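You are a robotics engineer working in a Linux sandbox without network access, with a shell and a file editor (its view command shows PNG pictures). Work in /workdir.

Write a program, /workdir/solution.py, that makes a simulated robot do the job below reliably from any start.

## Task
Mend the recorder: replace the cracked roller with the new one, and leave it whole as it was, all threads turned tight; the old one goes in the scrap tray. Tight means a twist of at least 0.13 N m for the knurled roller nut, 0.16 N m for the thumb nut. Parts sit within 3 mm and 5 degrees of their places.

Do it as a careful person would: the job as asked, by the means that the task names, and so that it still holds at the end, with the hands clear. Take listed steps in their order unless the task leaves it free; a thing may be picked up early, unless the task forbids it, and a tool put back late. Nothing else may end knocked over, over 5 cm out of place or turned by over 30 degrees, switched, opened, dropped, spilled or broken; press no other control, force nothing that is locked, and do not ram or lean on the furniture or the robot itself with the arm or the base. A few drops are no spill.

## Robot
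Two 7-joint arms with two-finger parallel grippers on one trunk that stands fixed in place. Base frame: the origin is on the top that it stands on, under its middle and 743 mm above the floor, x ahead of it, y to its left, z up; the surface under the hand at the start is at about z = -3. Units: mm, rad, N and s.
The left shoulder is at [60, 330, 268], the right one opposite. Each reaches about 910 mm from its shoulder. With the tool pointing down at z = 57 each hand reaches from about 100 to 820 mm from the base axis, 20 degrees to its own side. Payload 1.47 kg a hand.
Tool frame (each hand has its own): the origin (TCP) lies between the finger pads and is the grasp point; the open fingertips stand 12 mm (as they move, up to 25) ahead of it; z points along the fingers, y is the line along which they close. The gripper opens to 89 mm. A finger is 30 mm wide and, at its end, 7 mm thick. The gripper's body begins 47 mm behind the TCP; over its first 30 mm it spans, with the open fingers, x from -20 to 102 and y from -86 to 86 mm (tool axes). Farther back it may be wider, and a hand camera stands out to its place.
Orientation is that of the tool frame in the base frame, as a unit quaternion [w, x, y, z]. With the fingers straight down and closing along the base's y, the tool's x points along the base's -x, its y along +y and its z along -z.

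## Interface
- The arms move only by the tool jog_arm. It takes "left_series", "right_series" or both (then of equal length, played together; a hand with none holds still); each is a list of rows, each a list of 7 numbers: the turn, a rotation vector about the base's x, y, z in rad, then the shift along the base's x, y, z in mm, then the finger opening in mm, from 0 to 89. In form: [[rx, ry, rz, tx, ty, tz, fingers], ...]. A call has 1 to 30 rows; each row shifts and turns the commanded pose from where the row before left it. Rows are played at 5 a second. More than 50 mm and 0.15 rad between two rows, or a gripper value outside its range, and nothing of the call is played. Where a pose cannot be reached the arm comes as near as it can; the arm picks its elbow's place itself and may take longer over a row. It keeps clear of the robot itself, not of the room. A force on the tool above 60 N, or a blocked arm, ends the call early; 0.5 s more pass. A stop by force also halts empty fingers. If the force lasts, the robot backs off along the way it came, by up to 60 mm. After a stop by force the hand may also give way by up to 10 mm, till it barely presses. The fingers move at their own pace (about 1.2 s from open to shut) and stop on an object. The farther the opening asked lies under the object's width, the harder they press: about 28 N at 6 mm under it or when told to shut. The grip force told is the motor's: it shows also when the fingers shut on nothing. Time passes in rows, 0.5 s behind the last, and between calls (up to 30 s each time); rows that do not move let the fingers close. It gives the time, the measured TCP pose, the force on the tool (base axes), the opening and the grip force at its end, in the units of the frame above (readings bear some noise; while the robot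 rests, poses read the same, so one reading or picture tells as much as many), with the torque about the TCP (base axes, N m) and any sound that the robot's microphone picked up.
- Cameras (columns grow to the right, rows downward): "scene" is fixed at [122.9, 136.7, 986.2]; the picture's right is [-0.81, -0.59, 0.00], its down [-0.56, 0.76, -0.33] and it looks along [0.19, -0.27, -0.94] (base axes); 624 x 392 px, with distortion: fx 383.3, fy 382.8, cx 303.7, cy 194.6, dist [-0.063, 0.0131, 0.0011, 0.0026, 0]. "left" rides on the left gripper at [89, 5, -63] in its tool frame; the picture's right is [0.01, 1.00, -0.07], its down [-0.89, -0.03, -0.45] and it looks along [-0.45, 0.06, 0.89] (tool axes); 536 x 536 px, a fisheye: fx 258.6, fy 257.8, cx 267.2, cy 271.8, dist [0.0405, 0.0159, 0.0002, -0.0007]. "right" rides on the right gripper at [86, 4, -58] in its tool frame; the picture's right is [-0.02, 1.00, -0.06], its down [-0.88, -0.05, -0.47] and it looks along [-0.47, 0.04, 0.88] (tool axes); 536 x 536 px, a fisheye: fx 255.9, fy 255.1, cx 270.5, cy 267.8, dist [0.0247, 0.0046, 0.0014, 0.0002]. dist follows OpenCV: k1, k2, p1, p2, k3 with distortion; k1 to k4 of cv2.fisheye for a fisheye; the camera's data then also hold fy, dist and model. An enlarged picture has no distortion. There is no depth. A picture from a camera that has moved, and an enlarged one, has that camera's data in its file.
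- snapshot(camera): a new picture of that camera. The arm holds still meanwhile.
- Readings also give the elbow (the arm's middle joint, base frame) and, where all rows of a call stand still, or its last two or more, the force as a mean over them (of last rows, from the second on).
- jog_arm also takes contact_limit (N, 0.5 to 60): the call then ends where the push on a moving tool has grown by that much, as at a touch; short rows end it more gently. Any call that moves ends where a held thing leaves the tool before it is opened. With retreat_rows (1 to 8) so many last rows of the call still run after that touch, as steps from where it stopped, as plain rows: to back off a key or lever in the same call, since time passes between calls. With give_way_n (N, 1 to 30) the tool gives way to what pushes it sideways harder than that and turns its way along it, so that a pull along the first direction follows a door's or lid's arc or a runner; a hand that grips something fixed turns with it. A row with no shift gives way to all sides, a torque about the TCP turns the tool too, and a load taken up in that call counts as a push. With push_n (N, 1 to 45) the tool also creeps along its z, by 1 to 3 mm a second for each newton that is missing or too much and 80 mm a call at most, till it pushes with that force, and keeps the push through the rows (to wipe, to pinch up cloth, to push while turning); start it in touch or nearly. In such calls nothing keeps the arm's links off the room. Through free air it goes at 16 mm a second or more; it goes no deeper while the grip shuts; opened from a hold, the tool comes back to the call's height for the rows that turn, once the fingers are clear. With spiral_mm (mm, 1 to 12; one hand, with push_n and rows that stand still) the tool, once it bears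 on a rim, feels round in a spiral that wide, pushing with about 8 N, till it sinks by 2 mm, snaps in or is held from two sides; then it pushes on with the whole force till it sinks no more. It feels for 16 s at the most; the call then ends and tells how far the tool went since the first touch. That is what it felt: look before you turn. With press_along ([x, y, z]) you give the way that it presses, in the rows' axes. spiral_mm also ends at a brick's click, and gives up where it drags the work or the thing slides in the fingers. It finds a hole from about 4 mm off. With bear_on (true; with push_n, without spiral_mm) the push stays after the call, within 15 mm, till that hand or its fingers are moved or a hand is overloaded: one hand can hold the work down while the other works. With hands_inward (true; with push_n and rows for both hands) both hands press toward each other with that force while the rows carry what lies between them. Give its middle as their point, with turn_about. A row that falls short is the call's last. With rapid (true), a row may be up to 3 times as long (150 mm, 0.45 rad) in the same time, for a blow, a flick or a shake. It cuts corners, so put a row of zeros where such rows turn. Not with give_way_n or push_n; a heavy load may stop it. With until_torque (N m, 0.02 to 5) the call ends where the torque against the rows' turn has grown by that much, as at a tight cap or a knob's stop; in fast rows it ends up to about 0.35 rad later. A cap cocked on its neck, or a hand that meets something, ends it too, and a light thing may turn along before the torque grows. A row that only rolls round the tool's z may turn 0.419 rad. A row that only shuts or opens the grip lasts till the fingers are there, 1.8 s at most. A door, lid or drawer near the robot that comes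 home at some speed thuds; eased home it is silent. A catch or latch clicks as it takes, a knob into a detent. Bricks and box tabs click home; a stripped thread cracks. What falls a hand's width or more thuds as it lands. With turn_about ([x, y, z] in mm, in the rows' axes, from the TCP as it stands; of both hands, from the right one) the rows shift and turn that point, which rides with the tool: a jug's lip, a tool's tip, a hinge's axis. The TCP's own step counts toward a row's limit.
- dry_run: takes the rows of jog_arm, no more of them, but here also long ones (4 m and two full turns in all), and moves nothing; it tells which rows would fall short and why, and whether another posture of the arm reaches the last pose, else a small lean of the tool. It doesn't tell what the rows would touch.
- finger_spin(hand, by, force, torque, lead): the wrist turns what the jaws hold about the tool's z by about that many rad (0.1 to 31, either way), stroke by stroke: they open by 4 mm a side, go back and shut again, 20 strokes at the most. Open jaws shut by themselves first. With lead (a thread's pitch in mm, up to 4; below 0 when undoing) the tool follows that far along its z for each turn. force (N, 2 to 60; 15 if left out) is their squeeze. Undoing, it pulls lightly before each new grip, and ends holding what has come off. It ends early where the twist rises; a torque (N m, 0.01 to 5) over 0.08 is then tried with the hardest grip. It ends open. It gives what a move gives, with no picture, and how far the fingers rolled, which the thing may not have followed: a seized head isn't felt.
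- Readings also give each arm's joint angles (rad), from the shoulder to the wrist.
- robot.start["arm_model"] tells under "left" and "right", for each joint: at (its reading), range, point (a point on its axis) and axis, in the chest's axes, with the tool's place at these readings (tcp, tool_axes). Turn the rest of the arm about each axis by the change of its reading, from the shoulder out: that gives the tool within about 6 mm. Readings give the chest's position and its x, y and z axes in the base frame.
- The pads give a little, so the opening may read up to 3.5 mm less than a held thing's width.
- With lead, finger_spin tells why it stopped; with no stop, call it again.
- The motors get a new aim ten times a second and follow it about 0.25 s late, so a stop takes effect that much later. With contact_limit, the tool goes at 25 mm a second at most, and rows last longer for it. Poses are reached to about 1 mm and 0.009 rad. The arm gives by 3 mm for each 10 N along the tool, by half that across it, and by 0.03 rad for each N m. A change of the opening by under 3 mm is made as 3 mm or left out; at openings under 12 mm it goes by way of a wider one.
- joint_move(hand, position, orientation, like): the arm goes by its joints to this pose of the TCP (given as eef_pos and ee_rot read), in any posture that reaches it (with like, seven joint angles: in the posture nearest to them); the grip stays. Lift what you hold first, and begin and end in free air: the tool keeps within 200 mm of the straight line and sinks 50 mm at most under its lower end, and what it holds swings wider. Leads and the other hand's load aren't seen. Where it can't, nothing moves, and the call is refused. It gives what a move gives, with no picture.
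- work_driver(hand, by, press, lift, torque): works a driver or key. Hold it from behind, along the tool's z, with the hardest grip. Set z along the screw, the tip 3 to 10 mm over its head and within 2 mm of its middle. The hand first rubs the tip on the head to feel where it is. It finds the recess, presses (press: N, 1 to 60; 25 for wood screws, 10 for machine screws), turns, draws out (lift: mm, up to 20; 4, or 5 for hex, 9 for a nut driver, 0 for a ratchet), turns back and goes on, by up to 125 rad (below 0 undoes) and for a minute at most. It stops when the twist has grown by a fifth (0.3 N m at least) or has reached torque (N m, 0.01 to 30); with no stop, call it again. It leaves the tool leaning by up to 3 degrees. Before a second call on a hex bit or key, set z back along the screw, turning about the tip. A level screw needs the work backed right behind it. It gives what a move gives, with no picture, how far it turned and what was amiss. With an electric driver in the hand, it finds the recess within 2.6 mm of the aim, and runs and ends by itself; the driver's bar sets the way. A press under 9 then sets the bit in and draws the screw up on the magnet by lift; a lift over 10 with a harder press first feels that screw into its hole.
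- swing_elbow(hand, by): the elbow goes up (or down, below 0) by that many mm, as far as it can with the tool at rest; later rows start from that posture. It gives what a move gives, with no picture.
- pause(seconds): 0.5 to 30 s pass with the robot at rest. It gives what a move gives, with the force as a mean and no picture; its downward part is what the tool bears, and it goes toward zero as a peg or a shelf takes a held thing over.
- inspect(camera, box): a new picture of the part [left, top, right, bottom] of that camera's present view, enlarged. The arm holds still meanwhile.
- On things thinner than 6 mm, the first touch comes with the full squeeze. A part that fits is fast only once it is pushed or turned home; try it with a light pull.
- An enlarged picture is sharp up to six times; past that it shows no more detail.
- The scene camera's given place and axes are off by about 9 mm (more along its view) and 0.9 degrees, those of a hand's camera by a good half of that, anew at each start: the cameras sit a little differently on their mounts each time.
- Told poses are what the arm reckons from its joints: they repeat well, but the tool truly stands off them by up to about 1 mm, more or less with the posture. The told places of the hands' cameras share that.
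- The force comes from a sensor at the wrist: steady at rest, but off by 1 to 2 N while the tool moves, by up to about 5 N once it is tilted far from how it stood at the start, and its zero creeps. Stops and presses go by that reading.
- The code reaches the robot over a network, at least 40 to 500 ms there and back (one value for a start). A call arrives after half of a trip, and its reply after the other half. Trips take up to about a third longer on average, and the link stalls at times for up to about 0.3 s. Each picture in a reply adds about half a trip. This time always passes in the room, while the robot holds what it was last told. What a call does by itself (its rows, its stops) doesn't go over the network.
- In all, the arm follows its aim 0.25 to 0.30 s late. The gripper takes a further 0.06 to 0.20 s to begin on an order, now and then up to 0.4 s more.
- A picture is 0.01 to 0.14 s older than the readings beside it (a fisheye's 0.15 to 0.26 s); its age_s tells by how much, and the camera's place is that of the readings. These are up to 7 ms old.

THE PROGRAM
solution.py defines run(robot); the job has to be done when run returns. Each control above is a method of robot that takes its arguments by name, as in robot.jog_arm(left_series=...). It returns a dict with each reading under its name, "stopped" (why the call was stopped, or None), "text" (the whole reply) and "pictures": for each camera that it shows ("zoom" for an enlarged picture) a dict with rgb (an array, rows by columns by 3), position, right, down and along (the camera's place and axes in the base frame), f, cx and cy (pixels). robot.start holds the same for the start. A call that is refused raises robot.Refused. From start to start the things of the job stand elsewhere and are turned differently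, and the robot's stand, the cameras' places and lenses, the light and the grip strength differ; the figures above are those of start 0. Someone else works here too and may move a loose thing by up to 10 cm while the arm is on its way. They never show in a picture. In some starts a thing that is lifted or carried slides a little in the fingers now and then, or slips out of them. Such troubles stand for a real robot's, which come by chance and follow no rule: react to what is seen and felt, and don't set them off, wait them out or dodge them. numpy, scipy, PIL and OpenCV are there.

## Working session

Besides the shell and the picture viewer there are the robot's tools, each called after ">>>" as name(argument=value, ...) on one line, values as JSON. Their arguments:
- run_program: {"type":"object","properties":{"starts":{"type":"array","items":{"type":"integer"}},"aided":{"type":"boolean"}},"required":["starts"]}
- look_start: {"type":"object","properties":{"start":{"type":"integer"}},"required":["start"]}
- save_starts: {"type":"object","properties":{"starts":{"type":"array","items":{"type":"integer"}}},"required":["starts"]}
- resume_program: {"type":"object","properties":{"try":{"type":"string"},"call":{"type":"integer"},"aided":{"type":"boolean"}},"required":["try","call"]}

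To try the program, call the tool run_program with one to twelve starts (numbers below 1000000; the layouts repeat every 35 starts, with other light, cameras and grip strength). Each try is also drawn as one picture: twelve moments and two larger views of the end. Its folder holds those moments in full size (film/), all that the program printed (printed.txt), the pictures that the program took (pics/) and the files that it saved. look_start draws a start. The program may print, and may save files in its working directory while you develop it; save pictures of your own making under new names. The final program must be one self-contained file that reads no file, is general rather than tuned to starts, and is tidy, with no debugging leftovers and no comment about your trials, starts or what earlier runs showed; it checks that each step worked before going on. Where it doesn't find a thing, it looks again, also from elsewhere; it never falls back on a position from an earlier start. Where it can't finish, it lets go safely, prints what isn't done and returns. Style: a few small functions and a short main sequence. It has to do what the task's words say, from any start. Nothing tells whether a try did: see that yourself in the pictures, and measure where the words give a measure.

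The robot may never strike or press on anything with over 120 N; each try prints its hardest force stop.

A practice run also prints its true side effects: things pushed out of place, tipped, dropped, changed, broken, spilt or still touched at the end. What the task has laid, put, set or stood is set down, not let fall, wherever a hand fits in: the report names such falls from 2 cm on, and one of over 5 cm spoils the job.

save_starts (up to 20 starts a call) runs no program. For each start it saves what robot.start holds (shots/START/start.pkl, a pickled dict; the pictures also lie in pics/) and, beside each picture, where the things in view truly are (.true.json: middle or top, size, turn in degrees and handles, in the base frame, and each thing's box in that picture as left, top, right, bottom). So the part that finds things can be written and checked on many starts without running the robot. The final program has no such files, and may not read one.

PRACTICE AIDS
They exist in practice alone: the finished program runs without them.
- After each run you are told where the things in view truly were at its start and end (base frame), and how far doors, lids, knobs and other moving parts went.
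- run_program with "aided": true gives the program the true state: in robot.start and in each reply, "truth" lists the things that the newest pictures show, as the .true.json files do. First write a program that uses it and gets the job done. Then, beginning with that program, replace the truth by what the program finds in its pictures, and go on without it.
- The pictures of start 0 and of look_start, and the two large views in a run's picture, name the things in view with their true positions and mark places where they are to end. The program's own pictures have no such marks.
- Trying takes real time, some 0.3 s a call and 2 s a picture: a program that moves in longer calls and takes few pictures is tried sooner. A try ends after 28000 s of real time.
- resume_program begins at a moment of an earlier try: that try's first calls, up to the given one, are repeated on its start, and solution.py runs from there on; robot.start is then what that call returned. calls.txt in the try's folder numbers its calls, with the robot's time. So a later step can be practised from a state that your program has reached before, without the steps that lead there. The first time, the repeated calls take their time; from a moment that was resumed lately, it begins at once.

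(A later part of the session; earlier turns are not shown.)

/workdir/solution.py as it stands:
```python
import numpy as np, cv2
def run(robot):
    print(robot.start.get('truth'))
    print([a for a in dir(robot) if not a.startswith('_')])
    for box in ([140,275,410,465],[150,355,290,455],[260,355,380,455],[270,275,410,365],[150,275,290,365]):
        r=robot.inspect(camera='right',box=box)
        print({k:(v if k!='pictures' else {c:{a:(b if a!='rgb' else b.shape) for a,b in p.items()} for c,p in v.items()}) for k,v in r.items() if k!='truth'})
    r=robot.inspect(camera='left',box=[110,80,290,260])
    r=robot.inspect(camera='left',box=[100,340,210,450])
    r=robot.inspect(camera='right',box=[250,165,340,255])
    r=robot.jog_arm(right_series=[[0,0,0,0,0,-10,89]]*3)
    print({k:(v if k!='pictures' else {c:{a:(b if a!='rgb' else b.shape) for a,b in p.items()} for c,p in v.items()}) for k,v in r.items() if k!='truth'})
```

>>> run_program(starts=[0], aided=true)

```text
start 0: the program ran to its end; ended at 2 s after 9 calls; force stops 0; side effects: none; picture: runs/003_start0/film.png
truly, at the start (base frame, mm): new roller middle [386.0, -210.0, 17.0], turned -66.0 degrees; head cover middle [311.0, 34.0, 110.0], turned -92.0 degrees; thumb nut middle [314.0, 107.0, 131.0], turned -92.0 degrees; thumb nut middle [308.0, -38.0, 131.0], turned -92.0 degrees; scrap tray top [435.0, -278.0, 12.0], turned 72.0 degrees; scrap tray middle [435.0, -278.0, 19.0], turned 72.0 degrees; recorder middle [364.0, 32.0, 70.0], turned -92.0 degrees; leaflet middle [622.0, -229.0, 130.0], turned -92.0 degrees; recorder work board middle [368.0, 32.0, 3.0], turned -92.0 degrees
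truly, at the end (base frame, mm): new roller middle [386.0, -210.0, 17.0], turned -66.0 degrees; head cover middle [311.0, 34.0, 110.0], turned -92.0 degrees; thumb nut middle [314.0, 107.0, 131.0], turned -92.0 degrees; thumb nut middle [308.0, -38.0, 131.0], turned -92.0 degrees; scrap tray top [435.0, -278.0, 12.0], turned 72.0 degrees; scrap tray middle [435.0, -278.0, 19.0], turned 72.0 degrees; leaflet middle [622.0, -229.0, 130.0], turned -92.0 degrees; recorder middle [364.0, 32.0, 70.0], turned -92.0 degrees; recorder work board middle [368.0, 32.0, 3.0], turned -92.0 degrees
': 888.1, 'cx': 43.6, 'cy': -311.8, 'age_s': 0.21, 'rgb': (536, 536, 3)}}}
{'stopped': None, 'text': '3.30 times; it has an f, cx and cy of its own', '3.30 times; it has an f, cx and cy of its own': '', 'pictures': {'zoom': {'position': array([ 291.3, -263.8,  387.4]), 'right': array([0.023 , 0.998 , 0.0588]), 'down': array([ 0.8841, -0.0478,  0.4648]), 'along': array([ 0.4666,  0.0413, -0.8834]), 'f': 844.3, 'cx': 1.4, 'cy': 69.1, 'age_s': 0.193, 'rgb': (536, 536, 3)}}}
{'stopped': None, 'text': '3.42 times; it has an f, cx and cy of its own', '3.42 times; it has an f, cx and cy of its own': '', 'pictures': {'zoom': {'position': array([ 291.3, -263.8,  387.5]), 'right': array([0.0229, 0.998 , 0.0588]), 'down': array([ 0.8841, -0.0477,  0.4648]), 'along': array([ 0.4667,  0.0413, -0.8834]), 'f': 875.7, 'cx': 465.6, 'cy': 66.9, 'age_s': 0.21, 'rgb': (536, 536, 3)}}}
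{'stopped': None, 'text': "t: 2.4\nleft_eef_pos: [382.3, 83.3, 378.4]\nleft_ee_rot: [0.0, 0.0, 1.0, -0.001]\nleft_wrist_force: [0.0, 0.0, 0.0]\nleft_moment: [0.0, 0.0, 0.0]\nleft_opening: 88.8\nleft_grip_force: 0.1\nleft_joint angles: [0.857, -0.237, -0.173, 1.854, -0.04, 1.52, -2.452]\nleft_elbow: [54.9, 350.0, 564.9]\nright_eef_pos: [378.1, -267.6, 298.4]\nright_ee_rot: [-0.002, 0.0, 1.0, -0.002]\nright_wrist_force: [0.3, 0.1, 0.7]\nright_moment: [-0.01, 0.04, 0.01]\nright_opening: 88.8\nright_grip_force: 0.0\nright_joint angles: [1.075, -0.707, -0.646, 2.306, -0.407, 1.449, -2.534]\nright_elbow: [12.9, -483.9, 518.1]\nright joints allow a turn about the tool's z of: [6.283, -1.571]\nchest position: [0.2, -0.2, 268.0]\nchest axes: [[1.0, 0.0, 0.0], [0.0, 1.0, 0.0], [0.0, 0.0, 1.0]]", 't': 2.4, 'left_eef_pos': [382.3, 83.3, 378.4], 'left_ee_rot': [0.0, 0.0, 1.0, -0.001], 'left_wrist_force': [0.0, 0.0, 0.0], 'left_moment': [0.0, 0.0, 0.0], 'left_opening': 88.8, 'left_grip_force': 0.1, 'left_joint angles': [0.857, -0.237, -0.173, 1.854, -0.04, 1.52, -2.452], 'left_elbow': [54.9, 350.0, 564.9], 'right_eef_pos': [378.1, -267.6, 298.4], 'right_ee_rot': [-0.002, 0.0, 1.0, -0.002], 'right_wrist_force': [0.3, 0.1, 0.7], 'right_moment': [-0.01, 0.04, 0.01], 'right_opening': 88.8, 'right_grip_force': 0.0, 'right_joint angles': [1.075, -0.707, -0.646, 2.306, -0.407, 1.449, -2.534], 'right_elbow': [12.9, -483.9, 518.1], "right joints allow a turn about the tool's z of": [6.283, -1.571], 'chest position': [0.2, -0.2, 268.0], 'chest axes': [[1.0, 0.0, 0.0], [0.0, 1.0, 0.0], [0.0, 0.0, 1.0]], 'pictures': {}}
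```

```bash
cd /workdir; ls -R runs/003_start0; head -c 3500 runs/003_start0/printed.txt; cat runs/003_start0/calls.txt; python3 - <<'E'
import cv2,glob,numpy as np
fs=sorted(glob.glob('runs/003_start0/pics/*zoom*.png'))
print(fs)
ims=[cv2.imread(f) for f in fs]
print([i.shape for i in ims])
ims=[cv2.resize(i,(536,536))[::-1,::-1] for i in ims]
while len(ims)<9: ims.append(np.zeros_like(ims[0]))
cv2.imwrite('dev/m.png',np.vstack([np.hstack(ims[i:i+3]) for i in (0,3,6)]))
E
```

```text
runs/003_start0:
calls.txt
film
film.png
pics
printed.txt
solution.py

runs/003_start0/film:
00_0s.png
01_0s.png
02_0s.png
03_0s.png
04_0s.png
05_0s.png
06_2s.png
07_2s.png
08_2s.png
09_2s.png
10_2s.png
11_2s.png

runs/003_start0/pics:
000_left.json
000_left.png
000_right.json
000_right.png
000_scene.json
000_scene.png
001_zoom.json
001_zoom.png
002_zoom.json
002_zoom.png
003_zoom.json
003_zoom.png
004_zoom.json
004_zoom.png
005_zoom.json
005_zoom.png
006_zoom.json
006_zoom.png
007_zoom.json
007_zoom.png
008_zoom.json
008_zoom.png
[{'name': 'new roller', 'centre': [386.0, -210.0, 17.0], 'size': [32.0, 32.0, 17.0], 'yaw': -66.0, 'tilt': 0, 'foot_top_z': [8.0, 25.0]}, {'name': 'head cover', 'centre': [311.0, 34.0, 110.0], 'size': [173.0, 54.0, 27.0], 'yaw': -92.0, 'tilt': 0, 'foot_top_z': [97.0, 124.0]}, {'name': 'thumb nut', 'centre': [314.0, 107.0, 131.0], 'size': [23.0, 23.0, 13.0], 'yaw': -92.0, 'tilt': 0, 'foot_top_z': [124.0, 137.0]}, {'name': 'thumb nut', 'centre': [308.0, -38.0, 131.0], 'size': [23.0, 23.0, 13.0], 'yaw': -92.0, 'tilt': 0, 'foot_top_z': [124.0, 137.0]}, {'name': 'scrap tray', 'top': [435.0, -278.0, 12.0], 'size': [101.0, 69.0], 'yaw': 72.0}, {'name': 'scrap tray', 'centre': [435.0, -278.0, 19.0], 'size': [111.0, 78.0, 22.0], 'yaw': 72.0, 'tilt': 0, 'foot_top_z': [8.0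, 30.0]}, {'name': 'recorder', 'centre': [364.0, 32.0, 70.0], 'size': [327.0, 276.0, 124.0], 'yaw': -92.0, 'tilt': 0, 'foot_top_z': [8.0, 132.0]}, {'name': 'leaflet', 'centre': [622.0, -229.0, 130.0], 'size': [420.0, 193.0, 265.0], 'yaw': -92.0, 'tilt': 0, 'foot_top_z': [-3.0, 262.0]}, {'name': 'recorder work board', 'centre': [368.0, 32.0, 3.0], 'size': [827.0, 301.0, 11.0], 'yaw': -92.0, 'tilt': 0, 'foot_top_z': [-3.0, 8.0]}]
['Refused', 'start']
{'stopped': None, 'text': '1.43 times; it has an f, cx and cy of its own', '1.43 times; it has an f, cx and cy of its own': '', 'pictures': {'zoom': {'position': array([ 291.3, -263.8,  387.4]), 'right': array([0.0234, 0.998 , 0.0589]), 'down': array([ 0.8841, -0.0482,  0.4647]), 'along': array([ 0.4666,  0.0412, -0.8835]), 'f': 366.8, 'cx': 256.6, 'cy': 64.7, 'age_s': 0.21, 'rgb': (536, 536, 3)}}}
{'stopped': None, 'text': '2.94 times; it has an f, cx and cy of its own', '2.94 times; it has an f, cx and cy of its own': '', 'pictures': {'zoom': {'position': array([ 291.3, -263.8,  387.4]), 'right': array([0.0234, 0.998 , 0.0589]), 'down': array([ 0.8841, -0.0482,  0.4647]), 'along': array([ 0.4666,  0.0412, -0.8835]), 'f': 753.1, 'cx': 466.5, 'cy': -229.8, 'age_s': 0.193, 'rgb': (536, 536, 3)}}}
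{'stopped': None, 'text': '3.47 times; it has an f, cx and cy of its own', '3.47 times; it has an f, cx and cy of its own': '', 'pictures': {'zoom': {'position': array([ 291.3, -263.8,  387.4]), 'right': array([0.0232, 0.998 , 0.0589]), 'down': array([ 0.8841, -0.0479,  0.4648]), 'along': array([ 0.4666,  0.0413, -0.8834]), 'f': 888.1, 'cx': 43.6, 'cy': -311.8, 'age_s': 0.21, 'rgb': (536, 536, 3)}}}
{'stopped': None, 'text': '3.30 times; it has an f, cx and cy of its own', '3.30 times; it has an f, cx and cy of its own': '', 'pictures': {'zoom': {'position': array([ 291.3, -263.8,  387.4]), 'right': array([0.023 , 0.998 , 0.0588]), 'down': array([ 0.8841, -0.0478,  0.4648]), 'along': array([ 0.4666,  0.0413, -0.8834]), 'f': 844.3, 'cx': 1.4, 'cy': 69.1, 'age_s': 0.193, 'rgb': (536, 536, 3)}}}
{'stopped': None, 'text': '3.42 times; it has an f, cx and cy of its own', '3.42 times; it has an f, cx and cy of its own': '', 'pictures': {'zoom': {'position': array([ 291.3, -263.8,  387.5]), 'right': array([0.0229, 0.998 , 0.0588]), 'down': array([ 0.8841, -0.0477,  0.4648]), 'along': array([ 0.4667,  0.0413, -0.8834]), 'f': 875.7, 'cx': 465.6, 'cy': 66.9, 'age_s': 0.21, 'rgb': (536, 536, 3)}}}
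{'stopped': None, 'text': "t: 2.4\nleft_eef_pos: [382.3, 83.3, 378.4]\nleft_ee_rot: [0.0, 0.0, 1.0, -0.001]\nleft_wrist_force: [0.0, 0.0, 0.0]\nleft_moment: [0.0, 0.0, 0.0]\nleft_opening: 88.8\nleft_grip_force: 0.1\nleft_joint angles: [0.857, -0.237, -0.173, 1.81 0.1 s inspect
2 0.2 s inspect
3 0.4 s inspect
4 0.5 s inspect
5 0.7 s inspect
6 0.8 s inspect
7 1.0 s inspect
8 1.1 s inspect
9 2.4 s jog_arm
['runs/003_start0/pics/001_zoom.png', 'runs/003_start0/pics/002_zoom.png', 'runs/003_start0/pics/003_zoom.png', 'runs/003_start0/pics/004_zoom.png', 'runs/003_start0/pics/005_zoom.png', 'runs/003_start0/pics/006_zoom.png', 'runs/003_start0/pics/007_zoom.png', 'runs/003_start0/pics/008_zoom.png']
[(536, 536, 3), (536, 536, 3), (536, 536, 3), (536, 536, 3), (536, 536, 3), (536, 536, 3), (536, 536, 3), (536, 536, 3)]
```

View /workdir/dev/m.png

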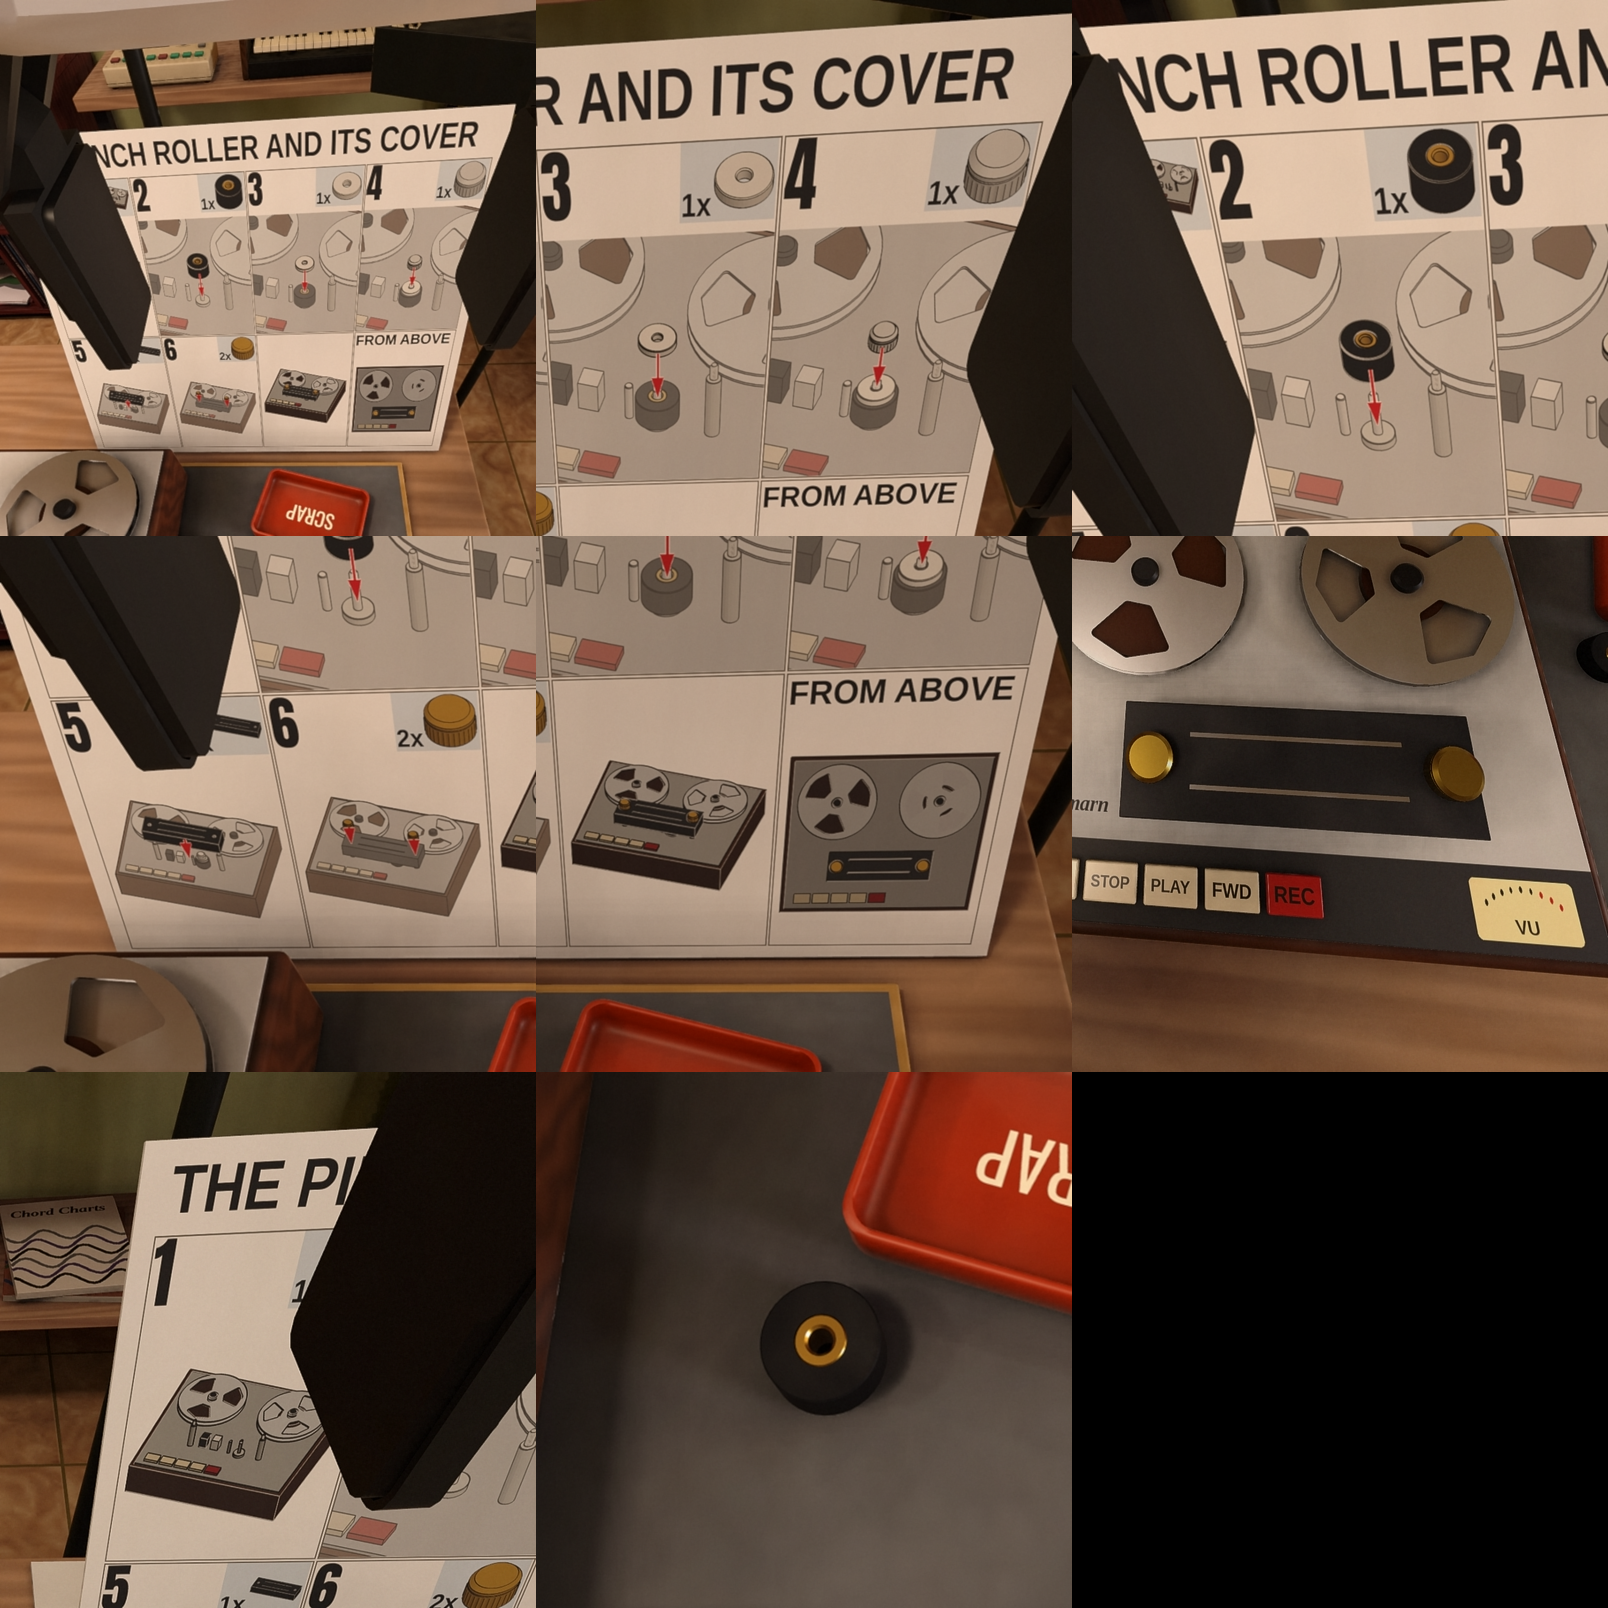

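```bash
cd /workdir; cat > dev/lib0.py <<'E'
import numpy as np, cv2, pickle, time
from scipy.spatial.transform import Rotation as Rot
def tip_ahead(op):
    return 12+np.sqrt(55**2-(op/2-9.035)**2)-42.039
def down(yaw):
    return Rot.from_euler('z',yaw)*Rot.from_quat([0,1,0,0])
class Hand:
    def __init__(s,robot,side):
        s.robot=robot;s.side=side;s.r=robot.start
        if side+'_eef_pos' not in s.r: s.r=robot.pause(seconds=0.5)
        s.cmd=min(89,s.opening) if s.r[side+'_grip_force']<5 else 0
    def g(s,k): return s.r[s.side+'_'+k]
    pos=property(lambda s:np.array(s.g('eef_pos')))
    rot=property(lambda s:Rot.from_quat(np.roll(s.g('ee_rot'),-1)))
    opening=property(lambda s:s.g('opening'))
    force=property(lambda s:np.array(s.g('wrist_force')))
    @property
    def yaw(s):
        x=s.rot.apply([-1,0,0]);a=np.arctan2(x[1],x[0])
        return a-2*np.pi if a>0.8 else a
    def log(s,tag=''):
        r=s.r
        extra=[l for l in r['text'].split('\n') if not l.startswith(('t:','left_','right_','chest'))]
        print(tag,'t',r['t'],'p',s.pos,'yaw %.1f'%np.degrees(s.yaw),'z',s.rot.apply([0,0,1])[:2].round(4),'op',s.opening,s.g('grip_force'),'F',s.force,'M',s.g('moment'),'j7',s.g('joint angles')[6],r['stopped'],extra)
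    def jog(s,rows,**k):
        s.r=s.robot.jog_arm(**{s.side+'_series':[[float(x) for x in r] for r in rows]},**k);s.cmd=rows[-1][6];return s.r
    def go(s,p,yaw=None,op=None,step=40,hold=0,rot=None,**k):
        op=s.cmd if op is None else op
        d=np.array(p,float)-s.pos
        if rot is not None: rv=(rot*s.rot.inv()).as_rotvec()
        elif yaw is None: rv=np.zeros(3)
        else:
            if abs(yaw-s.yaw)>2.5:
                s.go(s.pos+d/2,(yaw+s.yaw)/2,op,step);return s.go(p,yaw,op,step,hold,**k)
            rv=(down(yaw)*s.rot.inv()).as_rotvec()
        n=int(max(1,np.ceil(np.linalg.norm(d)/step),np.ceil(np.linalg.norm(rv)/0.14)))
        return s.jog([[*(rv/n),*(d/n),op]]*n+[[0]*6+[op]]*hold,**k)
    def grip(s,op): return s.jog([[0]*6+[op]]*2)
    def spin(s,**k):
        s.r=s.robot.finger_spin(hand=s.side,**k);return s.r
def truth(r,names=None):
    for t in r.get('truth',[]):
        if t['name'] not in('leaflet','recorder work board','scrap tray') and (names is None or any(n in t['name'] for n in names)): print('     ',{k:v for k,v in t.items() if k!='box'})
def get(r,name): return [t for t in r['truth'] if t['name']==name and 'centre' in t]
E
cat dev/lib0.py > solution.py; cat >> solution.py <<'E'
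def run(robot):
    L=Hand(robot,'left');H=Hand(robot,'right')
    nuts=sorted(get(robot.start,'thumb nut'),key=lambda t:t['centre'][1])
    cov=get(robot.start,'head cover')[0];a=np.radians(cov['yaw']+90)
    L.go([330,450,380]);L.log('L')
    n=nuts[0];c=np.array(n['centre'])
    z=n['foot_top_z'][0]+2.5+25
    H.go([c[0],c[1],z+60],a-np.pi/2,40);H.log('above')
    H.go([c[0],c[1],z+20],a-np.pi/2,40);H.log('above2')
    robot.snapshot(camera='right')
    H.go([c[0],c[1],z],a-np.pi/2,40,contact_limit=5);H.log('down')
    robot.snapshot(camera='right')
    t=time.time()
    for i in range(4):
        H.spin(by=-8,lead=-1,force=25);H.log('spin');print(time.time()-t)
        truth(robot.snapshot(camera='right'),['thumb'])
        if H.g('grip_force')>5: break
E
```

```text
(no output)
```

>>> run_program(starts=[0], aided=true)

```text
start 0: the program ran to its end; ended at 176 s after 14 calls; force stops 0; side effects: the hand isn't clear of reeler cover; reeler thumb1 was turned back after it was tightened; picture: runs/004_start0/film.png
truly, at the start (base frame, mm): new roller middle [386.0, -210.0, 17.0], turned -66.0 degrees; head cover middle [311.0, 34.0, 110.0], turned -92.0 degrees; thumb nut middle [314.0, 107.0, 131.0], turned -92.0 degrees; thumb nut middle [308.0, -38.0, 131.0], turned -92.0 degrees; scrap tray top [435.0, -278.0, 12.0], turned 72.0 degrees; scrap tray middle [435.0, -278.0, 19.0], turned 72.0 degrees; recorder middle [364.0, 32.0, 70.0], turned -92.0 degrees; leaflet middle [622.0, -229.0, 130.0], turned -92.0 degrees; recorder work board middle [368.0, 32.0, 3.0], turned -92.0 degrees
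truly, at the end (base frame, mm): new roller middle [386.0, -210.0, 17.0], turned -66.0 degrees; head cover middle [311.0, 34.0, 110.0], turned -92.0 degrees; thumb nut middle [314.0, 106.0, 131.0], turned -92.0 degrees; thumb nut middle [308.0, -39.0, 136.0], turned -60.0 degrees; scrap tray top [435.0, -278.0, 12.0], turned 72.0 degrees; recorder middle [364.0, 32.0, 70.0], turned -92.0 degrees; recorder work board middle [368.0, 32.0, 3.0], turned -92.0 degrees; scrap tray middle [435.0, -278.0, 19.0], turned 72.0 degrees; leaflet middle [622.0, -229.0, 130.0], turned -92.0 degrees; snare drum second tension screw middle [363.0, 595.0, -39.0], turned to -0.0 degrees (shut 0.0, open 360.0)
truly, parts that move: snare drum second tension screw turns from 0 (shut) to 360 (open) degrees: -0 at the start, -0 to -0 on the way, -0 at the end

above t 6.5 p [308.1 -38.3 211.4] yaw -91.9 z [-0.0015 -0.0042] op 40.5 0.0 F [ 0.1 -0.1  0.5] M [0.02, 0.0, 0.01] j7 -0.651 None ["right joints allow a turn about the tool's z of: [3.84, -2.443]"]
above2 t 7.4 p [307.7 -38.6 171.4] yaw -91.9 z [0.0043 0.0013] op 40.5 0.1 F [0.1 0.  0.3] M [-0.01, 0.02, 0.01] j7 -0.654 None ["right joints allow a turn about the tool's z of: [3.84, -2.443]"]
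down t 8.9 p [308.7 -38.1 151.3] yaw -91.8 z [-0.0013  0.0071] op 40.5 0.1 F [ 0.1 -0.1  0.3] M [0.0, 0.01, 0.01] j7 -0.667 None ["right joints allow a turn about the tool's z of: [3.84, -2.443]"]
spin t 47.2 p [308.3 -39.2 152.6] yaw 6.7 z [-0.0063  0.0056] op 35.2 0.1 F [ 0.3 -0.3  0.3] M [0.04, 0.04, 0.01] j7 -2.396 None ['fingers rolled: -7.994', 'strokes: 4']
85.59000182151794
      {'name': 'thumb nut', 'centre': [314.0, 107.0, 131.0], 'size': [23.0, 23.0, 13.0], 'yaw': -92.0, 'tilt': 0, 'foot_top_z': [124.0, 137.0]}
      {'name': 'thumb nut', 'centre': [308.0, -38.0, 132.0], 'size': [23.0, 23.0, 13.0], 'yaw': 6.0, 'tilt': 0, 'foot_top_z': [125.0, 138.0]}
spin t 93.8 p [308.4 -38.8 153.1] yaw -74.8 z [-0.0176  0.0034] op 35.2 0.0 F [ 0.  -0.2  0.1] M [0.03, 0.0, 0.01] j7 -1.031 None ['fingers rolled: -7.994', 'strokes: 4']
185.33817338943481
      {'name': 'thumb nut', 'centre': [314.0, 107.0, 131.0], 'size': [23.0, 23.0, 13.0], 'yaw': -92.0, 'tilt': 0, 'foot_top_z': [124.0, 137.0]}
      {'name': 'thumb nut', 'centre': [308.0, -38.0, 133.0], 'size': [23.0, 23.0, 13.0], 'yaw': 104.0, 'tilt': 0, 'foot_top_z': [127.0, 140.0]}
spin t 129.7 p [308.2 -39.  153.9] yaw 23.9 z [-0.009 -0.006] op 35.2 0.1 F [ 0.1 -0.2  0.1] M [0.01, 0.01, 0.0] j7 -2.717 None ['fingers rolled: -7.994', 'strokes: 4']
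262.06106424331665
      {'name': 'thumb nut', 'centre': [314.0, 107.0, 131.0], 'size': [23.0, 23.0, 13.0], 'yaw': -92.0, 'tilt': 0, 'foot_top_z': [124.0, 137.0]}
      {'name': 'thumb nut', 'centre': [308.0, -39.0, 134.0], 'size': [23.0, 23.0, 13.0], 'yaw': -159.0, 'tilt': 0, 'foot_top_z': [128.0, 141.0]}
spin t 176.0 p [308.1 -38.7 154.8] yaw -57.4 z [-0.0085 -0.0113] op 35.2 0.1 F [ 0.2 -0.3  0.2] M [0.04, 0.02, 0.0] j7 -1.319 None ['fingers rolled: -7.994', 'strokes: 4']
352.35079407691956
      {'name': 'thumb nut', 'centre': [314.0, 106.0, 131.0], 'size': [23.0, 23.0, 13.0], 'yaw': -92.0, 'tilt': 0, 'foot_top_z': [124.0, 137.0]}
      {'name': 'thumb nut', 'centre': [308.0, -39.0, 136.0], 'size': [23.0, 23.0, 13.0], 'yaw': -60.0, 'tilt': 0, 'foot_top_z': [129.0, 142.0]}
```

```bash
cd /workdir; cat dev/lib0.py > solution.py; cat >> solution.py <<'E'
def run(robot):
    t=time.time()
    L=Hand(robot,'left');H=Hand(robot,'right')
    nuts=sorted(get(robot.start,'thumb nut'),key=lambda t:t['centre'][1])
    cov=get(robot.start,'head cover')[0];a=np.radians(cov['yaw']+90)
    L.go([330,450,380])
    n=nuts[0];c=np.array(n['centre'])
    z=n['foot_top_z'][0]+2.5+25
    H.go([c[0],c[1],z+30],a-np.pi/2,34);H.log('above')
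    for d in ([0,0,0],[0,0,0],[.3,0,0],[.3,0,0],[.3,0,0],[-.3,0,0],[-.3,0,0],[-.3,0,0],[0,0,5],[0,0,-5],[0,0,5],[0,0,-5],[0,5,0],[0,-5,0],[0,0,0]):
        H.jog([[0,0,0,*d,34]]);H.log(str(d));print('      ',H.g('joint angles'))
    print(time.time()-t)
    def roll(by,op,lead=0,**k):
        n=int(np.ceil(abs(by)/0.41))
        H.jog([[0,0,-by/n,0,0,-lead*by/n/6.283,op]]*n,**k)
    for i in range(3):
        roll(1.15,34);H.log('roll');print('      ',H.g('joint angles'))
    H.go([c[0],c[1],z],None,34,contact_limit=5);H.log('down')
    print(time.time()-t)
    for i in range(10):
        H.jog([[0]*6+[0]]);H.log('shut')
        roll(-2.8-H.g('joint angles')[6],0,1);H.log('undo')
        H.jog([[0,0,0,0,0,1.5,0]]);H.log('pull')
        if i>3 and H.force[2]>-1.5: break
        H.jog([[0,0,0,0,0,-1.5,0],[0]*6+[32]]);
        roll(2.8-H.g('joint angles')[6],32);H.log('back')
        print(time.time()-t)
    H.jog([[0,0,0,0,0,10,0]]*4,contact_limit=5);H.log('up')
    truth(robot.snapshot(camera='right'))
E
```

```text
(no output)
```

>>> run_program(starts=[0], aided=true)

```text
start 0: the program ran to its end; ended at 106 s after 61 calls; force stops 0; side effects: reeler thumb1 is still touched; picture: runs/005_start0/film.png
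truly, at the start (base frame, mm): new roller middle [386.0, -210.0, 17.0], turned -66.0 degrees; head cover middle [311.0, 34.0, 110.0], turned -92.0 degrees; thumb nut middle [314.0, 107.0, 131.0], turned -92.0 degrees; thumb nut middle [308.0, -38.0, 131.0], turned -92.0 degrees; scrap tray top [435.0, -278.0, 12.0], turned 72.0 degrees; scrap tray middle [435.0, -278.0, 19.0], turned 72.0 degrees; recorder middle [364.0, 32.0, 70.0], turned -92.0 degrees; leaflet middle [622.0, -229.0, 130.0], turned -92.0 degrees; recorder work board middle [368.0, 32.0, 3.0], turned -92.0 degrees
truly, at the end (base frame, mm): new roller middle [386.0, -210.0, 17.0], turned -66.0 degrees; head cover middle [311.0, 34.0, 110.0], turned -92.0 degrees; thumb nut middle [314.0, 107.0, 131.0], turned -92.0 degrees; thumb nut middle [307.0, -38.0, 180.0], turned -92.0 degrees; scrap tray top [435.0, -278.0, 12.0], turned 72.0 degrees; recorder middle [363.0, 32.0, 70.0], turned -92.0 degrees; recorder work board middle [368.0, 32.0, 3.0], turned -92.0 degrees; scrap tray middle [435.0, -278.0, 19.0], turned 72.0 degrees; leaflet middle [622.0, -229.0, 130.0], turned -92.0 degrees; snare drum second tension screw middle [363.0, 595.0, -39.0], turned to -0.0 degrees (shut 0.0, open 360.0)
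truly, parts that move: snare drum second tension screw turns from 0 (shut) to 360 (open) degrees: -0 at the start, -0 to -0 on the way, -0 at the end
7.8 F [ 0.2 -0.2  0.4] M [-0.01, 0.01, 0.01] j7 2.693 None ["right joints allow a turn about the tool's z of: [0.349, -5.934]"]
undo t 92.2 p [308.6 -38.5 161.4] yaw 27.3 z [-0.001  -0.0044] op 22.8 27.7 F [ 1.4 -2.3  0.7] M [0.01, -0.01, -0.02] j7 -2.702 None ["right joints allow a turn about the tool's z of: [5.934, -0.349]"]
pull t 93.1 p [308.6 -38.5 161.4] yaw 27.3 z [-0.001  -0.0044] op 22.8 27.6 F [ 3.1 -0.7 -3.7] M [0.06, -0.03, 0.02] j7 -2.702 None ["right joints allow a turn about the tool's z of: [5.934, -0.349]"]
back t 98.0 p [307.9 -37.9 161.9] yaw -287.8 z [ 0.0012 -0.0016] op 31.5 0.1 F [-0.2 -0.3  0.4] M [0.04, -0.03, 0.02] j7 2.695 None ["right joints allow a turn about the tool's z of: [0.349, -5.934]"]
204.68453216552734
shut t 99.2 p [307.9 -38.  161.6] yaw -287.7 z [ 0.0012 -0.0016] op 22.8 27.9 F [ 0.4 -0.8  0.2] M [0.05, 0.0, 0.0] j7 2.693 None ["right joints allow a turn about the tool's z of: [0.349, -5.934]"]
undo t 102.6 p [308.1 -38.  162.6] yaw 27.1 z [ 0.0005 -0.0019] op 22.8 27.8 F [ 1.5 -2.7 -0.3] M [0.01, -0.02, 0.01] j7 -2.693 None ["right joints allow a turn about the tool's z of: [5.934, -0.349]"]
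pull t 103.4 p [308.1 -37.9 164.6] yaw 27.1 z [0.0019 0.0005] op 22.8 28.1 F [ 0.5  0.  -0.5] M [0.0, 0.07, 0.01] j7 -2.693 None ["right joints allow a turn about the tool's z of: [5.934, -0.349]"]
up t 105.7 p [307.6 -38.2 204.8] yaw 26.9 z [ 0.0009 -0.0039] op 22.8 28.0 F [ 0.2 -0.2 -0.1] M [0.03, 0.02, 0.01] j7 -2.684 None ["right joints allow a turn about the tool's z of: [5.934, -0.349]"]
      {'name': 'new roller', 'centre': [386.0, -210.0, 17.0], 'size': [32.0, 32.0, 17.0], 'yaw': -66.0, 'tilt': 0, 'foot_top_z': [8.0, 25.0]}
      {'name': 'head cover', 'centre': [311.0, 34.0, 110.0], 'size': [173.0, 54.0, 27.0], 'yaw': -92.0, 'tilt': 0, 'foot_top_z': [97.0, 124.0]}
      {'name': 'thumb nut', 'centre': [314.0, 107.0, 131.0], 'size': [23.0, 23.0, 13.0], 'yaw': -92.0, 'tilt': 0, 'foot_top_z': [124.0, 137.0]}
      {'name': 'thumb nut', 'centre': [307.0, -38.0, 180.0], 'size': [23.0, 23.0, 13.0], 'yaw': -92.0, 'tilt': 0, 'foot_top_z': [173.0, 187.0]}
      {'name': 'recorder', 'centre': [363.0, 32.0, 70.0], 'size': [327.0, 276.0, 124.0], 'yaw': -92.0, 'tilt': 0, 'foot_top_z': [8.0, 132.0]}
      {'name': 'snare drum second tension screw', 'centre': [363.0, 595.0, -39.0], 'handles': [[363.0, 595.0, -29.0]], 'moves': 'turns', 'axis': [0.0, 0.0, -1.0], 'pivot': [363.0, 595.0, -39.0], 'now': -0.0, 'shut_open': [0.0, 360.0]}
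```

```bash
cd /workdir; sed -e 's/\["right joints allow.*//' runs/005_start0/printed.txt | head -88; sed -i "s/'right_','chest'/'right_','chest','right joints','left joints'/" dev/lib0.py
```

```text
above t 6.5 p [308.4 -37.9 182.7] yaw -92.1 z [-0.0028  0.0001] op 34.5 0.0 F [0.2 0.  0.6] M [0.01, 0.01, 0.01] j7 -0.649 None 
[0, 0, 0] t 7.4 p [308.2 -38.8 182.3] yaw -91.9 z [-0.0014  0.0014] op 34.5 0.1 F [ 0.1 -0.2  0.3] M [0.03, 0.01, 0.01] j7 -0.654 None 
       [0.956, -0.236, -0.089, 2.426, -0.023, 0.949, -0.654]
[0, 0, 0] t 8.2 p [308.3 -38.7 182.3] yaw -91.9 z [-0.0014  0.0014] op 34.5 0.1 F [ 0.2 -0.1  0.3] M [0.02, 0.01, 0.01] j7 -0.654 None 
       [0.956, -0.236, -0.089, 2.426, -0.023, 0.949, -0.654]
[0.3, 0, 0] t 9.0 p [308.3 -38.8 182.3] yaw -91.9 z [-0.0014  0.0014] op 34.5 0.1 F [ 0.1 -0.2  0.4] M [0.04, 0.01, 0.0] j7 -0.654 None 
       [0.956, -0.236, -0.089, 2.426, -0.023, 0.949, -0.654]
[0.3, 0, 0] t 9.9 p [308.3 -38.8 182.3] yaw -91.9 z [-0.0014  0.0014] op 34.5 0.1 F [ 0.  -0.3  0.4] M [0.05, 0.0, 0.01] j7 -0.654 None 
       [0.956, -0.236, -0.089, 2.426, -0.023, 0.949, -0.654]
[0.3, 0, 0] t 10.7 p [309.  -38.1 182.6] yaw -91.9 z [-0.0014  0.0014] op 34.5 0.1 F [-0.1  0.   0.3] M [-0.01, -0.02, 0.0] j7 -0.654 None 
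       [0.956, -0.232, -0.091, 2.423, -0.023, 0.949, -0.654]
[-0.3, 0, 0] t 11.6 p [309.  -38.2 182.6] yaw -91.9 z [-0.0014  0.0014] op 34.5 0.0 F [-0.1  0.   0.2] M [0.0, -0.02, 0.01] j7 -0.654 None 
       [0.956, -0.232, -0.089, 2.423, -0.023, 0.949, -0.654]
[-0.3, 0, 0] t 12.4 p [308.2 -38.7 182.3] yaw -91.9 z [-0.0014  0.0014] op 34.5 0.1 F [-0.1  0.   0.3] M [-0.01, -0.02, 0.01] j7 -0.654 None 
       [0.956, -0.236, -0.089, 2.426, -0.023, 0.949, -0.654]
[-0.3, 0, 0] t 13.2 p [308.3 -38.7 182.4] yaw -91.9 z [-0.0014  0.0014] op 34.5 0.1 F [-0.1 -0.1  0.4] M [0.01, -0.02, 0.01] j7 -0.654 None 
       [0.956, -0.236, -0.089, 2.426, -0.023, 0.949, -0.654]
[0, 0, 5] t 14.1 p [308.  -38.7 187.6] yaw -91.9 z [0.     0.0028] op 34.5 0.1 F [0.1 0.1 0.3] M [-0.02, 0.0, 0.0] j7 -0.654 None 
       [0.956, -0.244, -0.087, 2.419, -0.023, 0.965, -0.654]
[0, 0, -5] t 14.9 p [308.3 -38.7 182.1] yaw -91.9 z [-0.0014  0.0014] op 34.5 0.0 F [ 0.1 -0.2  0.4] M [0.03, 0.01, 0.01] j7 -0.654 None 
       [0.955, -0.236, -0.087, 2.426, -0.023, 0.949, -0.654]
[0, 0, 5] t 15.7 p [308.  -38.6 187. ] yaw -91.9 z [-0.0014  0.0014] op 34.5 0.0 F [0.  0.1 0.3] M [-0.01, 0.01, 0.01] j7 -0.654 None 
       [0.955, -0.243, -0.087, 2.419, -0.023, 0.965, -0.654]
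[0, 0, -5] t 16.6 p [307.7 -39.  182.2] yaw -91.9 z [-0.0014  0.0014] op 34.5 0.0 F [0.4 0.  0.6] M [0.0, 0.07, 0.01] j7 -0.654 None 
       [0.955, -0.237, -0.086, 2.428, -0.023, 0.949, -0.654]
[0, 5, 0] t 17.4 p [307.8 -33.7 182.2] yaw -91.9 z [-0.0014  0.0014] op 34.5 0.0 F [ 0.1 -0.1  0.2] M [0.02, 0.02, 0.01] j7 -0.648 None 
       [0.958, -0.223, -0.08, 2.414, -0.019, 0.949, -0.648]
[0, -5, 0] t 18.2 p [308.5 -38.7 182.3] yaw -91.9 z [-0.0014  0.0014] op 34.5 0.0 F [0.  0.  0.4] M [0.0, 0.01, 0.0] j7 -0.656 None 
       [0.953, -0.236, -0.086, 2.426, -0.023, 0.949, -0.656]
[0, 0, 0] t 19.1 p [308.4 -38.6 182.3] yaw -91.9 z [-0.0014  0.0014] op 34.5 0.0 F [0.  0.  0.4] M [0.0, 0.01, 0.0] j7 -0.656 None 
       [0.953, -0.236, -0.086, 2.426, -0.023, 0.949, -0.656]
17.624939680099487
roll t 20.3 p [308.5 -38.7 182.2] yaw -158.0 z [ 0.0023 -0.0016] op 34.5 0.0 F [0.6 0.1 0.3] M [-0.01, 0.1, 0.01] j7 0.483 None 
       [0.864, -0.234, 0.003, 2.424, -0.003, 0.951, 0.483]
roll t 21.6 p [307.8 -39.1 182.1] yaw -224.2 z [0.0026 0.0011] op 34.5 0.1 F [0.1 0.2 0.4] M [-0.02, 0.02, 0.01] j7 1.602 None 
       [0.71, -0.239, 0.15, 2.429, 0.042, 0.949, 1.602]
roll t 22.8 p [308.2 -38.7 181.9] yaw -289.8 z [-0.0005 -0.0028] op 34.5 0.1 F [0.4 0.1 0.5] M [0.0, 0.06, 0.0] j7 2.712 None 
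       [0.557, -0.244, 0.297, 2.424, 0.086, 0.953, 2.712]
down t 24.6 p [307.8 -38.5 152. ] yaw -289.5 z [-0.0005 -0.0028] op 34.5 0.0 F [ 0.2 -0.1  0.4] M [0.02, 0.03, 0.01] j7 2.717 None 
23.075388193130493
shut t 26.1 p [308.  -38.4 152.3] yaw -289.5 z [-0.0005 -0.0028] op 22.8 27.5 F [1.4 0.  0.3] M [0.07, 0.03, 0.06] j7 2.717 None 
undo t 29.5 p [308.9 -38.7 153.3] yaw 26.8 z [-0.0039 -0.0009] op 22.8 28.2 F [ 1.9 -2.5  0.8] M [0.01, 0.03, -0.01] j7 -2.712 None 
pull t 30.4 p [308.8 -38.7 153.3] yaw 26.8 z [-0.0034 -0.0029] op 22.8 28.1 F [ 2.7 -1.8 -1.4] M [0.04, -0.01, 0.0] j7 -2.712 None 
back t 35.3 p [307.5 -37.7 153.4] yaw -289.0 z [-0.0033 -0.0023] op 32.0 0.1 F [0.2 0.  0.1] M [0.0, 0.03, 0.01] j7 2.712 None 
50.24932360649109
shut t 36.8 p [308.2 -37.9 153.4] yaw -289.0 z [-0.0005 -0.0028] op 23.2 28.2 F [ 2.5 -1.   0.1] M [0.03, 0.01, -0.02] j7 2.712 None 
undo t 40.2 p [309.  -38.6 154.2] yaw 27.1 z [-0.0039 -0.0009] op 23.2 28.2 F [ 1.3 -2.3  0.9] M [0.0, 0.02, -0.01] j7 -2.71 None 
pull t 41.0 p [309.  -38.6 154.2] yaw 27.1 z [-0.0034 -0.0029] op 23.2 27.8 F [ 3.  -0.6 -3.4] M [0.04, -0.02, 0.0] j7 -2.71 None 
back t 45.9 p [307.3 -37.8 154.5] yaw -289.0 z [-0.0009 -0.0056] op 32.0 0.0 F [ 0.1 -0.3  0.1] M [0.04, 0.01, 0.0] j7 2.721 None 
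73.69792461395264
shut t 47.3 p [308.5 -37.9 154.9] yaw -289.0 z [-0.0009 -0.0056] op 22.8 27.9 F [ 2.2 -0.8  0.2] M [0.06, -0.01, -0.01] j7 2.719 None 
undo t 50.8 p [308.8 -38.6 155.8] yaw 27.7 z [-0.0015 -0.0024] op 22.8 27.8 F [ 1.6 -1.8  0.8] M [-0.06, 0.0, 0.01] j7 -2.71 None 
pull t 51.6 p [308.8 -38.6 155.8] yaw 27.7 z [-0.001  -0.0044] op 22.8 27.7 F [ 3.4 -0.5 -3.5] M [-0.01, -0.03, 0.02] j7 -2.709 None 
back t 56.3 p [307.7 -37.7 155.9] yaw -288.0 z [-0.0004 -0.0028] op 32.0 0.1 F [ 0.2 -0.2  0. ] M [0.03, 0.02, 0.0] j7 2.691 None 
100.21070146560669
shut t 57.5 p [308.1 -37.7 156. ] yaw -288.0 z [-0.0004 -0.0028] op 23.2 27.7 F [ 1.3 -0.4  0.3] M [0.02, -0.01, -0.01] j7 2.69 None 
undo t 60.9 p [308.8 -38.4 156.9] yaw 26.8 z [ 0.0005 -0.0019] op 23.2 27.7 F [ 2.2 -1.7 -1.7] M [0.0, 0.04, -0.01] j7 -2.693 None 
pull t 61.8 p [308.8 -38.4 157. ] yaw 26.8 z [ 0.0005 -0.0019] op 23.2 27.7 F [ 3.1 -1.2 -3.7] M [0.04, 0.02, 0.0] j7 -2.693 None 
back t 66.6 p [307.9 -38.3 157.3] yaw -288.0 z [ 0.0012 -0.0016] op 32.0 0.0 F [-0.1 -0.1  0.3] M [0.0, -0.02, 0.01] j7 2.693 None 
121.64290404319763
shut t 68.1 p [307.9 -38.2 157.4] yaw -287.8 z [ 0.0012 -0.0016] op 22.8 27.7 F [-0.5  0.3  0.8] M [-0.02, 0.0, 0.02] j7 2.69 None 
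undo t 71.5 p [308.6 -38.6 158.3] yaw 27.1 z [-0.0034 -0.0029] op 22.8 27.3 F [ 2.3 -2.2 -1.7] M [-0.01, -0.02, -0.02] j7 -2.709 None 
pull t 72.3 p [308.6 -38.6 158.3] yaw 27.2 z [-0.0015 -0.0024] op 22.8 27.8 F [ 3.  -1.4 -3.9] M [0.01, -0.05, -0.01] j7 -2.709 None 
back t 77.0 p [308.  -37.7 159.1] yaw -288.4 z [ 0.0012 -0.0016] op 32.0 0.2 F [0.2 0.  0.4] M [0.01, 0.02, 0.01] j7 2.7 None 
149.07343888282776
shut t 78.2 p [308.  -37.5 158.9] yaw -288.4 z [ 0.0028 -0.0005] op 23.2 27.8 F [0.5 0.6 0.5] M [0.03, 0.05, -0.01] j7 2.7 None 
undo t 81.7 p [309.  -38.4 159.9] yaw 27.1 z [ 0.0029 -0.0034] op 23.2 28.2 F [ 3.6  0.2 -2.8] M [0.03, -0.03, -0.02] j7 -2.702 None 
pull t 82.5 p [309.  -38.3 159.9] yaw 27.2 z [ 0.0009 -0.0039] op 23.2 27.9 F [ 2.8 -0.5 -4.2] M [0.08, -0.05, -0.02] j7 -2.704 None 
back t 87.4 p [307.5 -38.  160.4] yaw -287.8 z [-0.0016 -0.0012] op 32.0 0.1 F [ 0.1 -0.2  0.1] M [0.03, 0.02, 0.01] j7 2.695 None 
173.61577653884888
shut t 88.8 p [308.  -37.8 160.1] yaw -287.8 z [-0.0016 -0.0012] op 22.8 27.8 F [ 0.2 -0.2  0.4] M [-0.01, 0.01, 0.01] j7 2.693 None 
undo t 92.2 p [308.6 -38.5 161.4] yaw 27.3 z [-0.001  -0.0044] op 22.8 27.7 F [ 1.4 -2.3  0.7] M [0.01, -0.01, -0.02] j7 -2.702 None 
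pull t 93.1 p [308.6 -38.5 161.4] yaw 27.3 z [-0.001  -0.0044] op 22.8 27.6 F [ 3.1 -0.7 -3.7] M [0.06, -0.03, 0.02] j7 -2.702 None 
back t 98.0 p [307.9 -37.9 161.9] yaw -287.8 z [ 0.0012 -0.0016] op 31.5 0.1 F [-0.2 -0.3  0.4] M [0.04, -0.03, 0.02] j7 2.695 None 
204.68453216552734
shut t 99.2 p [307.9 -38.  161.6] yaw -287.7 z [ 0.0012 -0.0016] op 22.8 27.9 F [ 0.4 -0.8  0.2] M [0.05, 0.0, 0.0] j7 2.693 None 
undo t 102.6 p [308.1 -38.  162.6] yaw 27.1 z [ 0.0005 -0.0019] op 22.8 27.8 F [ 1.5 -2.7 -0.3] M [0.01, -0.02, 0.01] j7 -2.693 None 
pull t 103.4 p [308.1 -37.9 164.6] yaw 27.1 z [0.0019 0.0005] op 22.8 28.1 F [ 0.5  0.  -0.5] M [0.0, 0.07, 0.01] j7 -2.693 None 
up t 105.7 p [307.6 -38.2 204.8] yaw 26.9 z [ 0.0009 -0.0039] op 22.8 28.0 F [ 0.2 -0.2 -0.1] M [0.03, 0.02, 0.01] j7 -2.684 None 
      {'name': 'new roller', 'centre': [386.0, -210.0, 17.0], 'size': [32.0, 32.0, 17.0], 'yaw': -66.0, 'tilt': 0, 'foot_top_z': [8.0, 25.0]}
      {'name': 'head cover', 'centre': [311.0, 34.0, 110.0], 'size': [173.0, 54.0, 27.0], 'yaw': -92.0, 'tilt': 0, 'foot_top_z': [97.0, 124.0]}
      {'name': 'thumb nut', 'centre': [314.0, 107.0, 131.0], 'size': [23.0, 23.0, 13.0], 'yaw': -92.0, 'tilt': 0, 'foot_top_z': [124.0, 137.0]}
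      {'name': 'thumb nut', 'centre': [307.0, -38.0, 180.0], 'size': [23.0, 23.0, 13.0], 'yaw': -92.0, 'tilt': 0, 'foot_top_z': [173.0, 187.0]}
      {'name': 'recorder', 'centre': [363.0, 32.0, 70.0], 'size': [327.0, 276.0, 124.0], 'yaw': -92.0, 'tilt': 0, 'foot_top_z': [8.0, 132.0]}
      {'name': 'snare drum second tension screw', 'centre': [363.0, 595.0, -39.0], 'handles': [[363.0, 595.0, -29.0]], 'moves': 'turns', 'axis': [0.0, 0.0, -1.0], 'pivot': [363.0, 595.0, -39.0], 'now': -0.0, 'shut_open': [0.0, 360.0]}
```

View /workdir/runs/005_start0/pics/001_right.png

```text
The path /workdir/runs/005_start0/pics/001_right.png does not exist. Please provide a valid path.
```

```bash
cd /workdir; ls runs/005_start0/pics runs/004_start0/pics; cat > dev/mont.py <<'E'
import cv2,sys,numpy as np,os
# mont.py cols size files...
cols=int(sys.argv[1]);sz=int(sys.argv[2]);ims=[]
for f in sys.argv[3:]:
    i=cv2.imread(f);k=sz/max(i.shape[:2]);i=cv2.resize(i,None,fx=k,fy=k,interpolation=cv2.INTER_AREA if k<1 else cv2.INTER_CUBIC)
    o=np.zeros((sz,sz,3),np.uint8);o[:i.shape[0],:i.shape[1]]=i[:sz,:sz]
    p=f.split('/');lab=(p[1][:12]+' ' if len(p)>2 else '')+p[-1][:-4]
    cv2.putText(o,lab,(2,12),0,0.42,(0,255,0),1);ims.append(o)
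while len(ims)%cols: ims.append(np.zeros_like(ims[0]))
cv2.imwrite('/workdir/dev/m.png',np.vstack([np.hstack(ims[i:i+cols]) for i in range(0,len(ims),cols)]))
E
python3 dev/mont.py 3 536 $(ls runs/004_start0/pics/*right.png | sed -n 2,3p) $(ls runs/005_start0/pics/*right.png | tail -1)
```

```text
runs/004_start0/pics:
000_left.json
000_left.png
000_right.json
000_right.png
000_scene.json
000_scene.png
005_right.json
005_right.png
007_right.json
007_right.png
010_right.json
010_right.png
013_right.json
013_right.png
016_right.json
016_right.png
019_right.json
019_right.png

runs/005_start0/pics:
000_left.json
000_left.png
000_right.json
000_right.png
000_scene.json
000_scene.png
078_right.json
078_right.png
```

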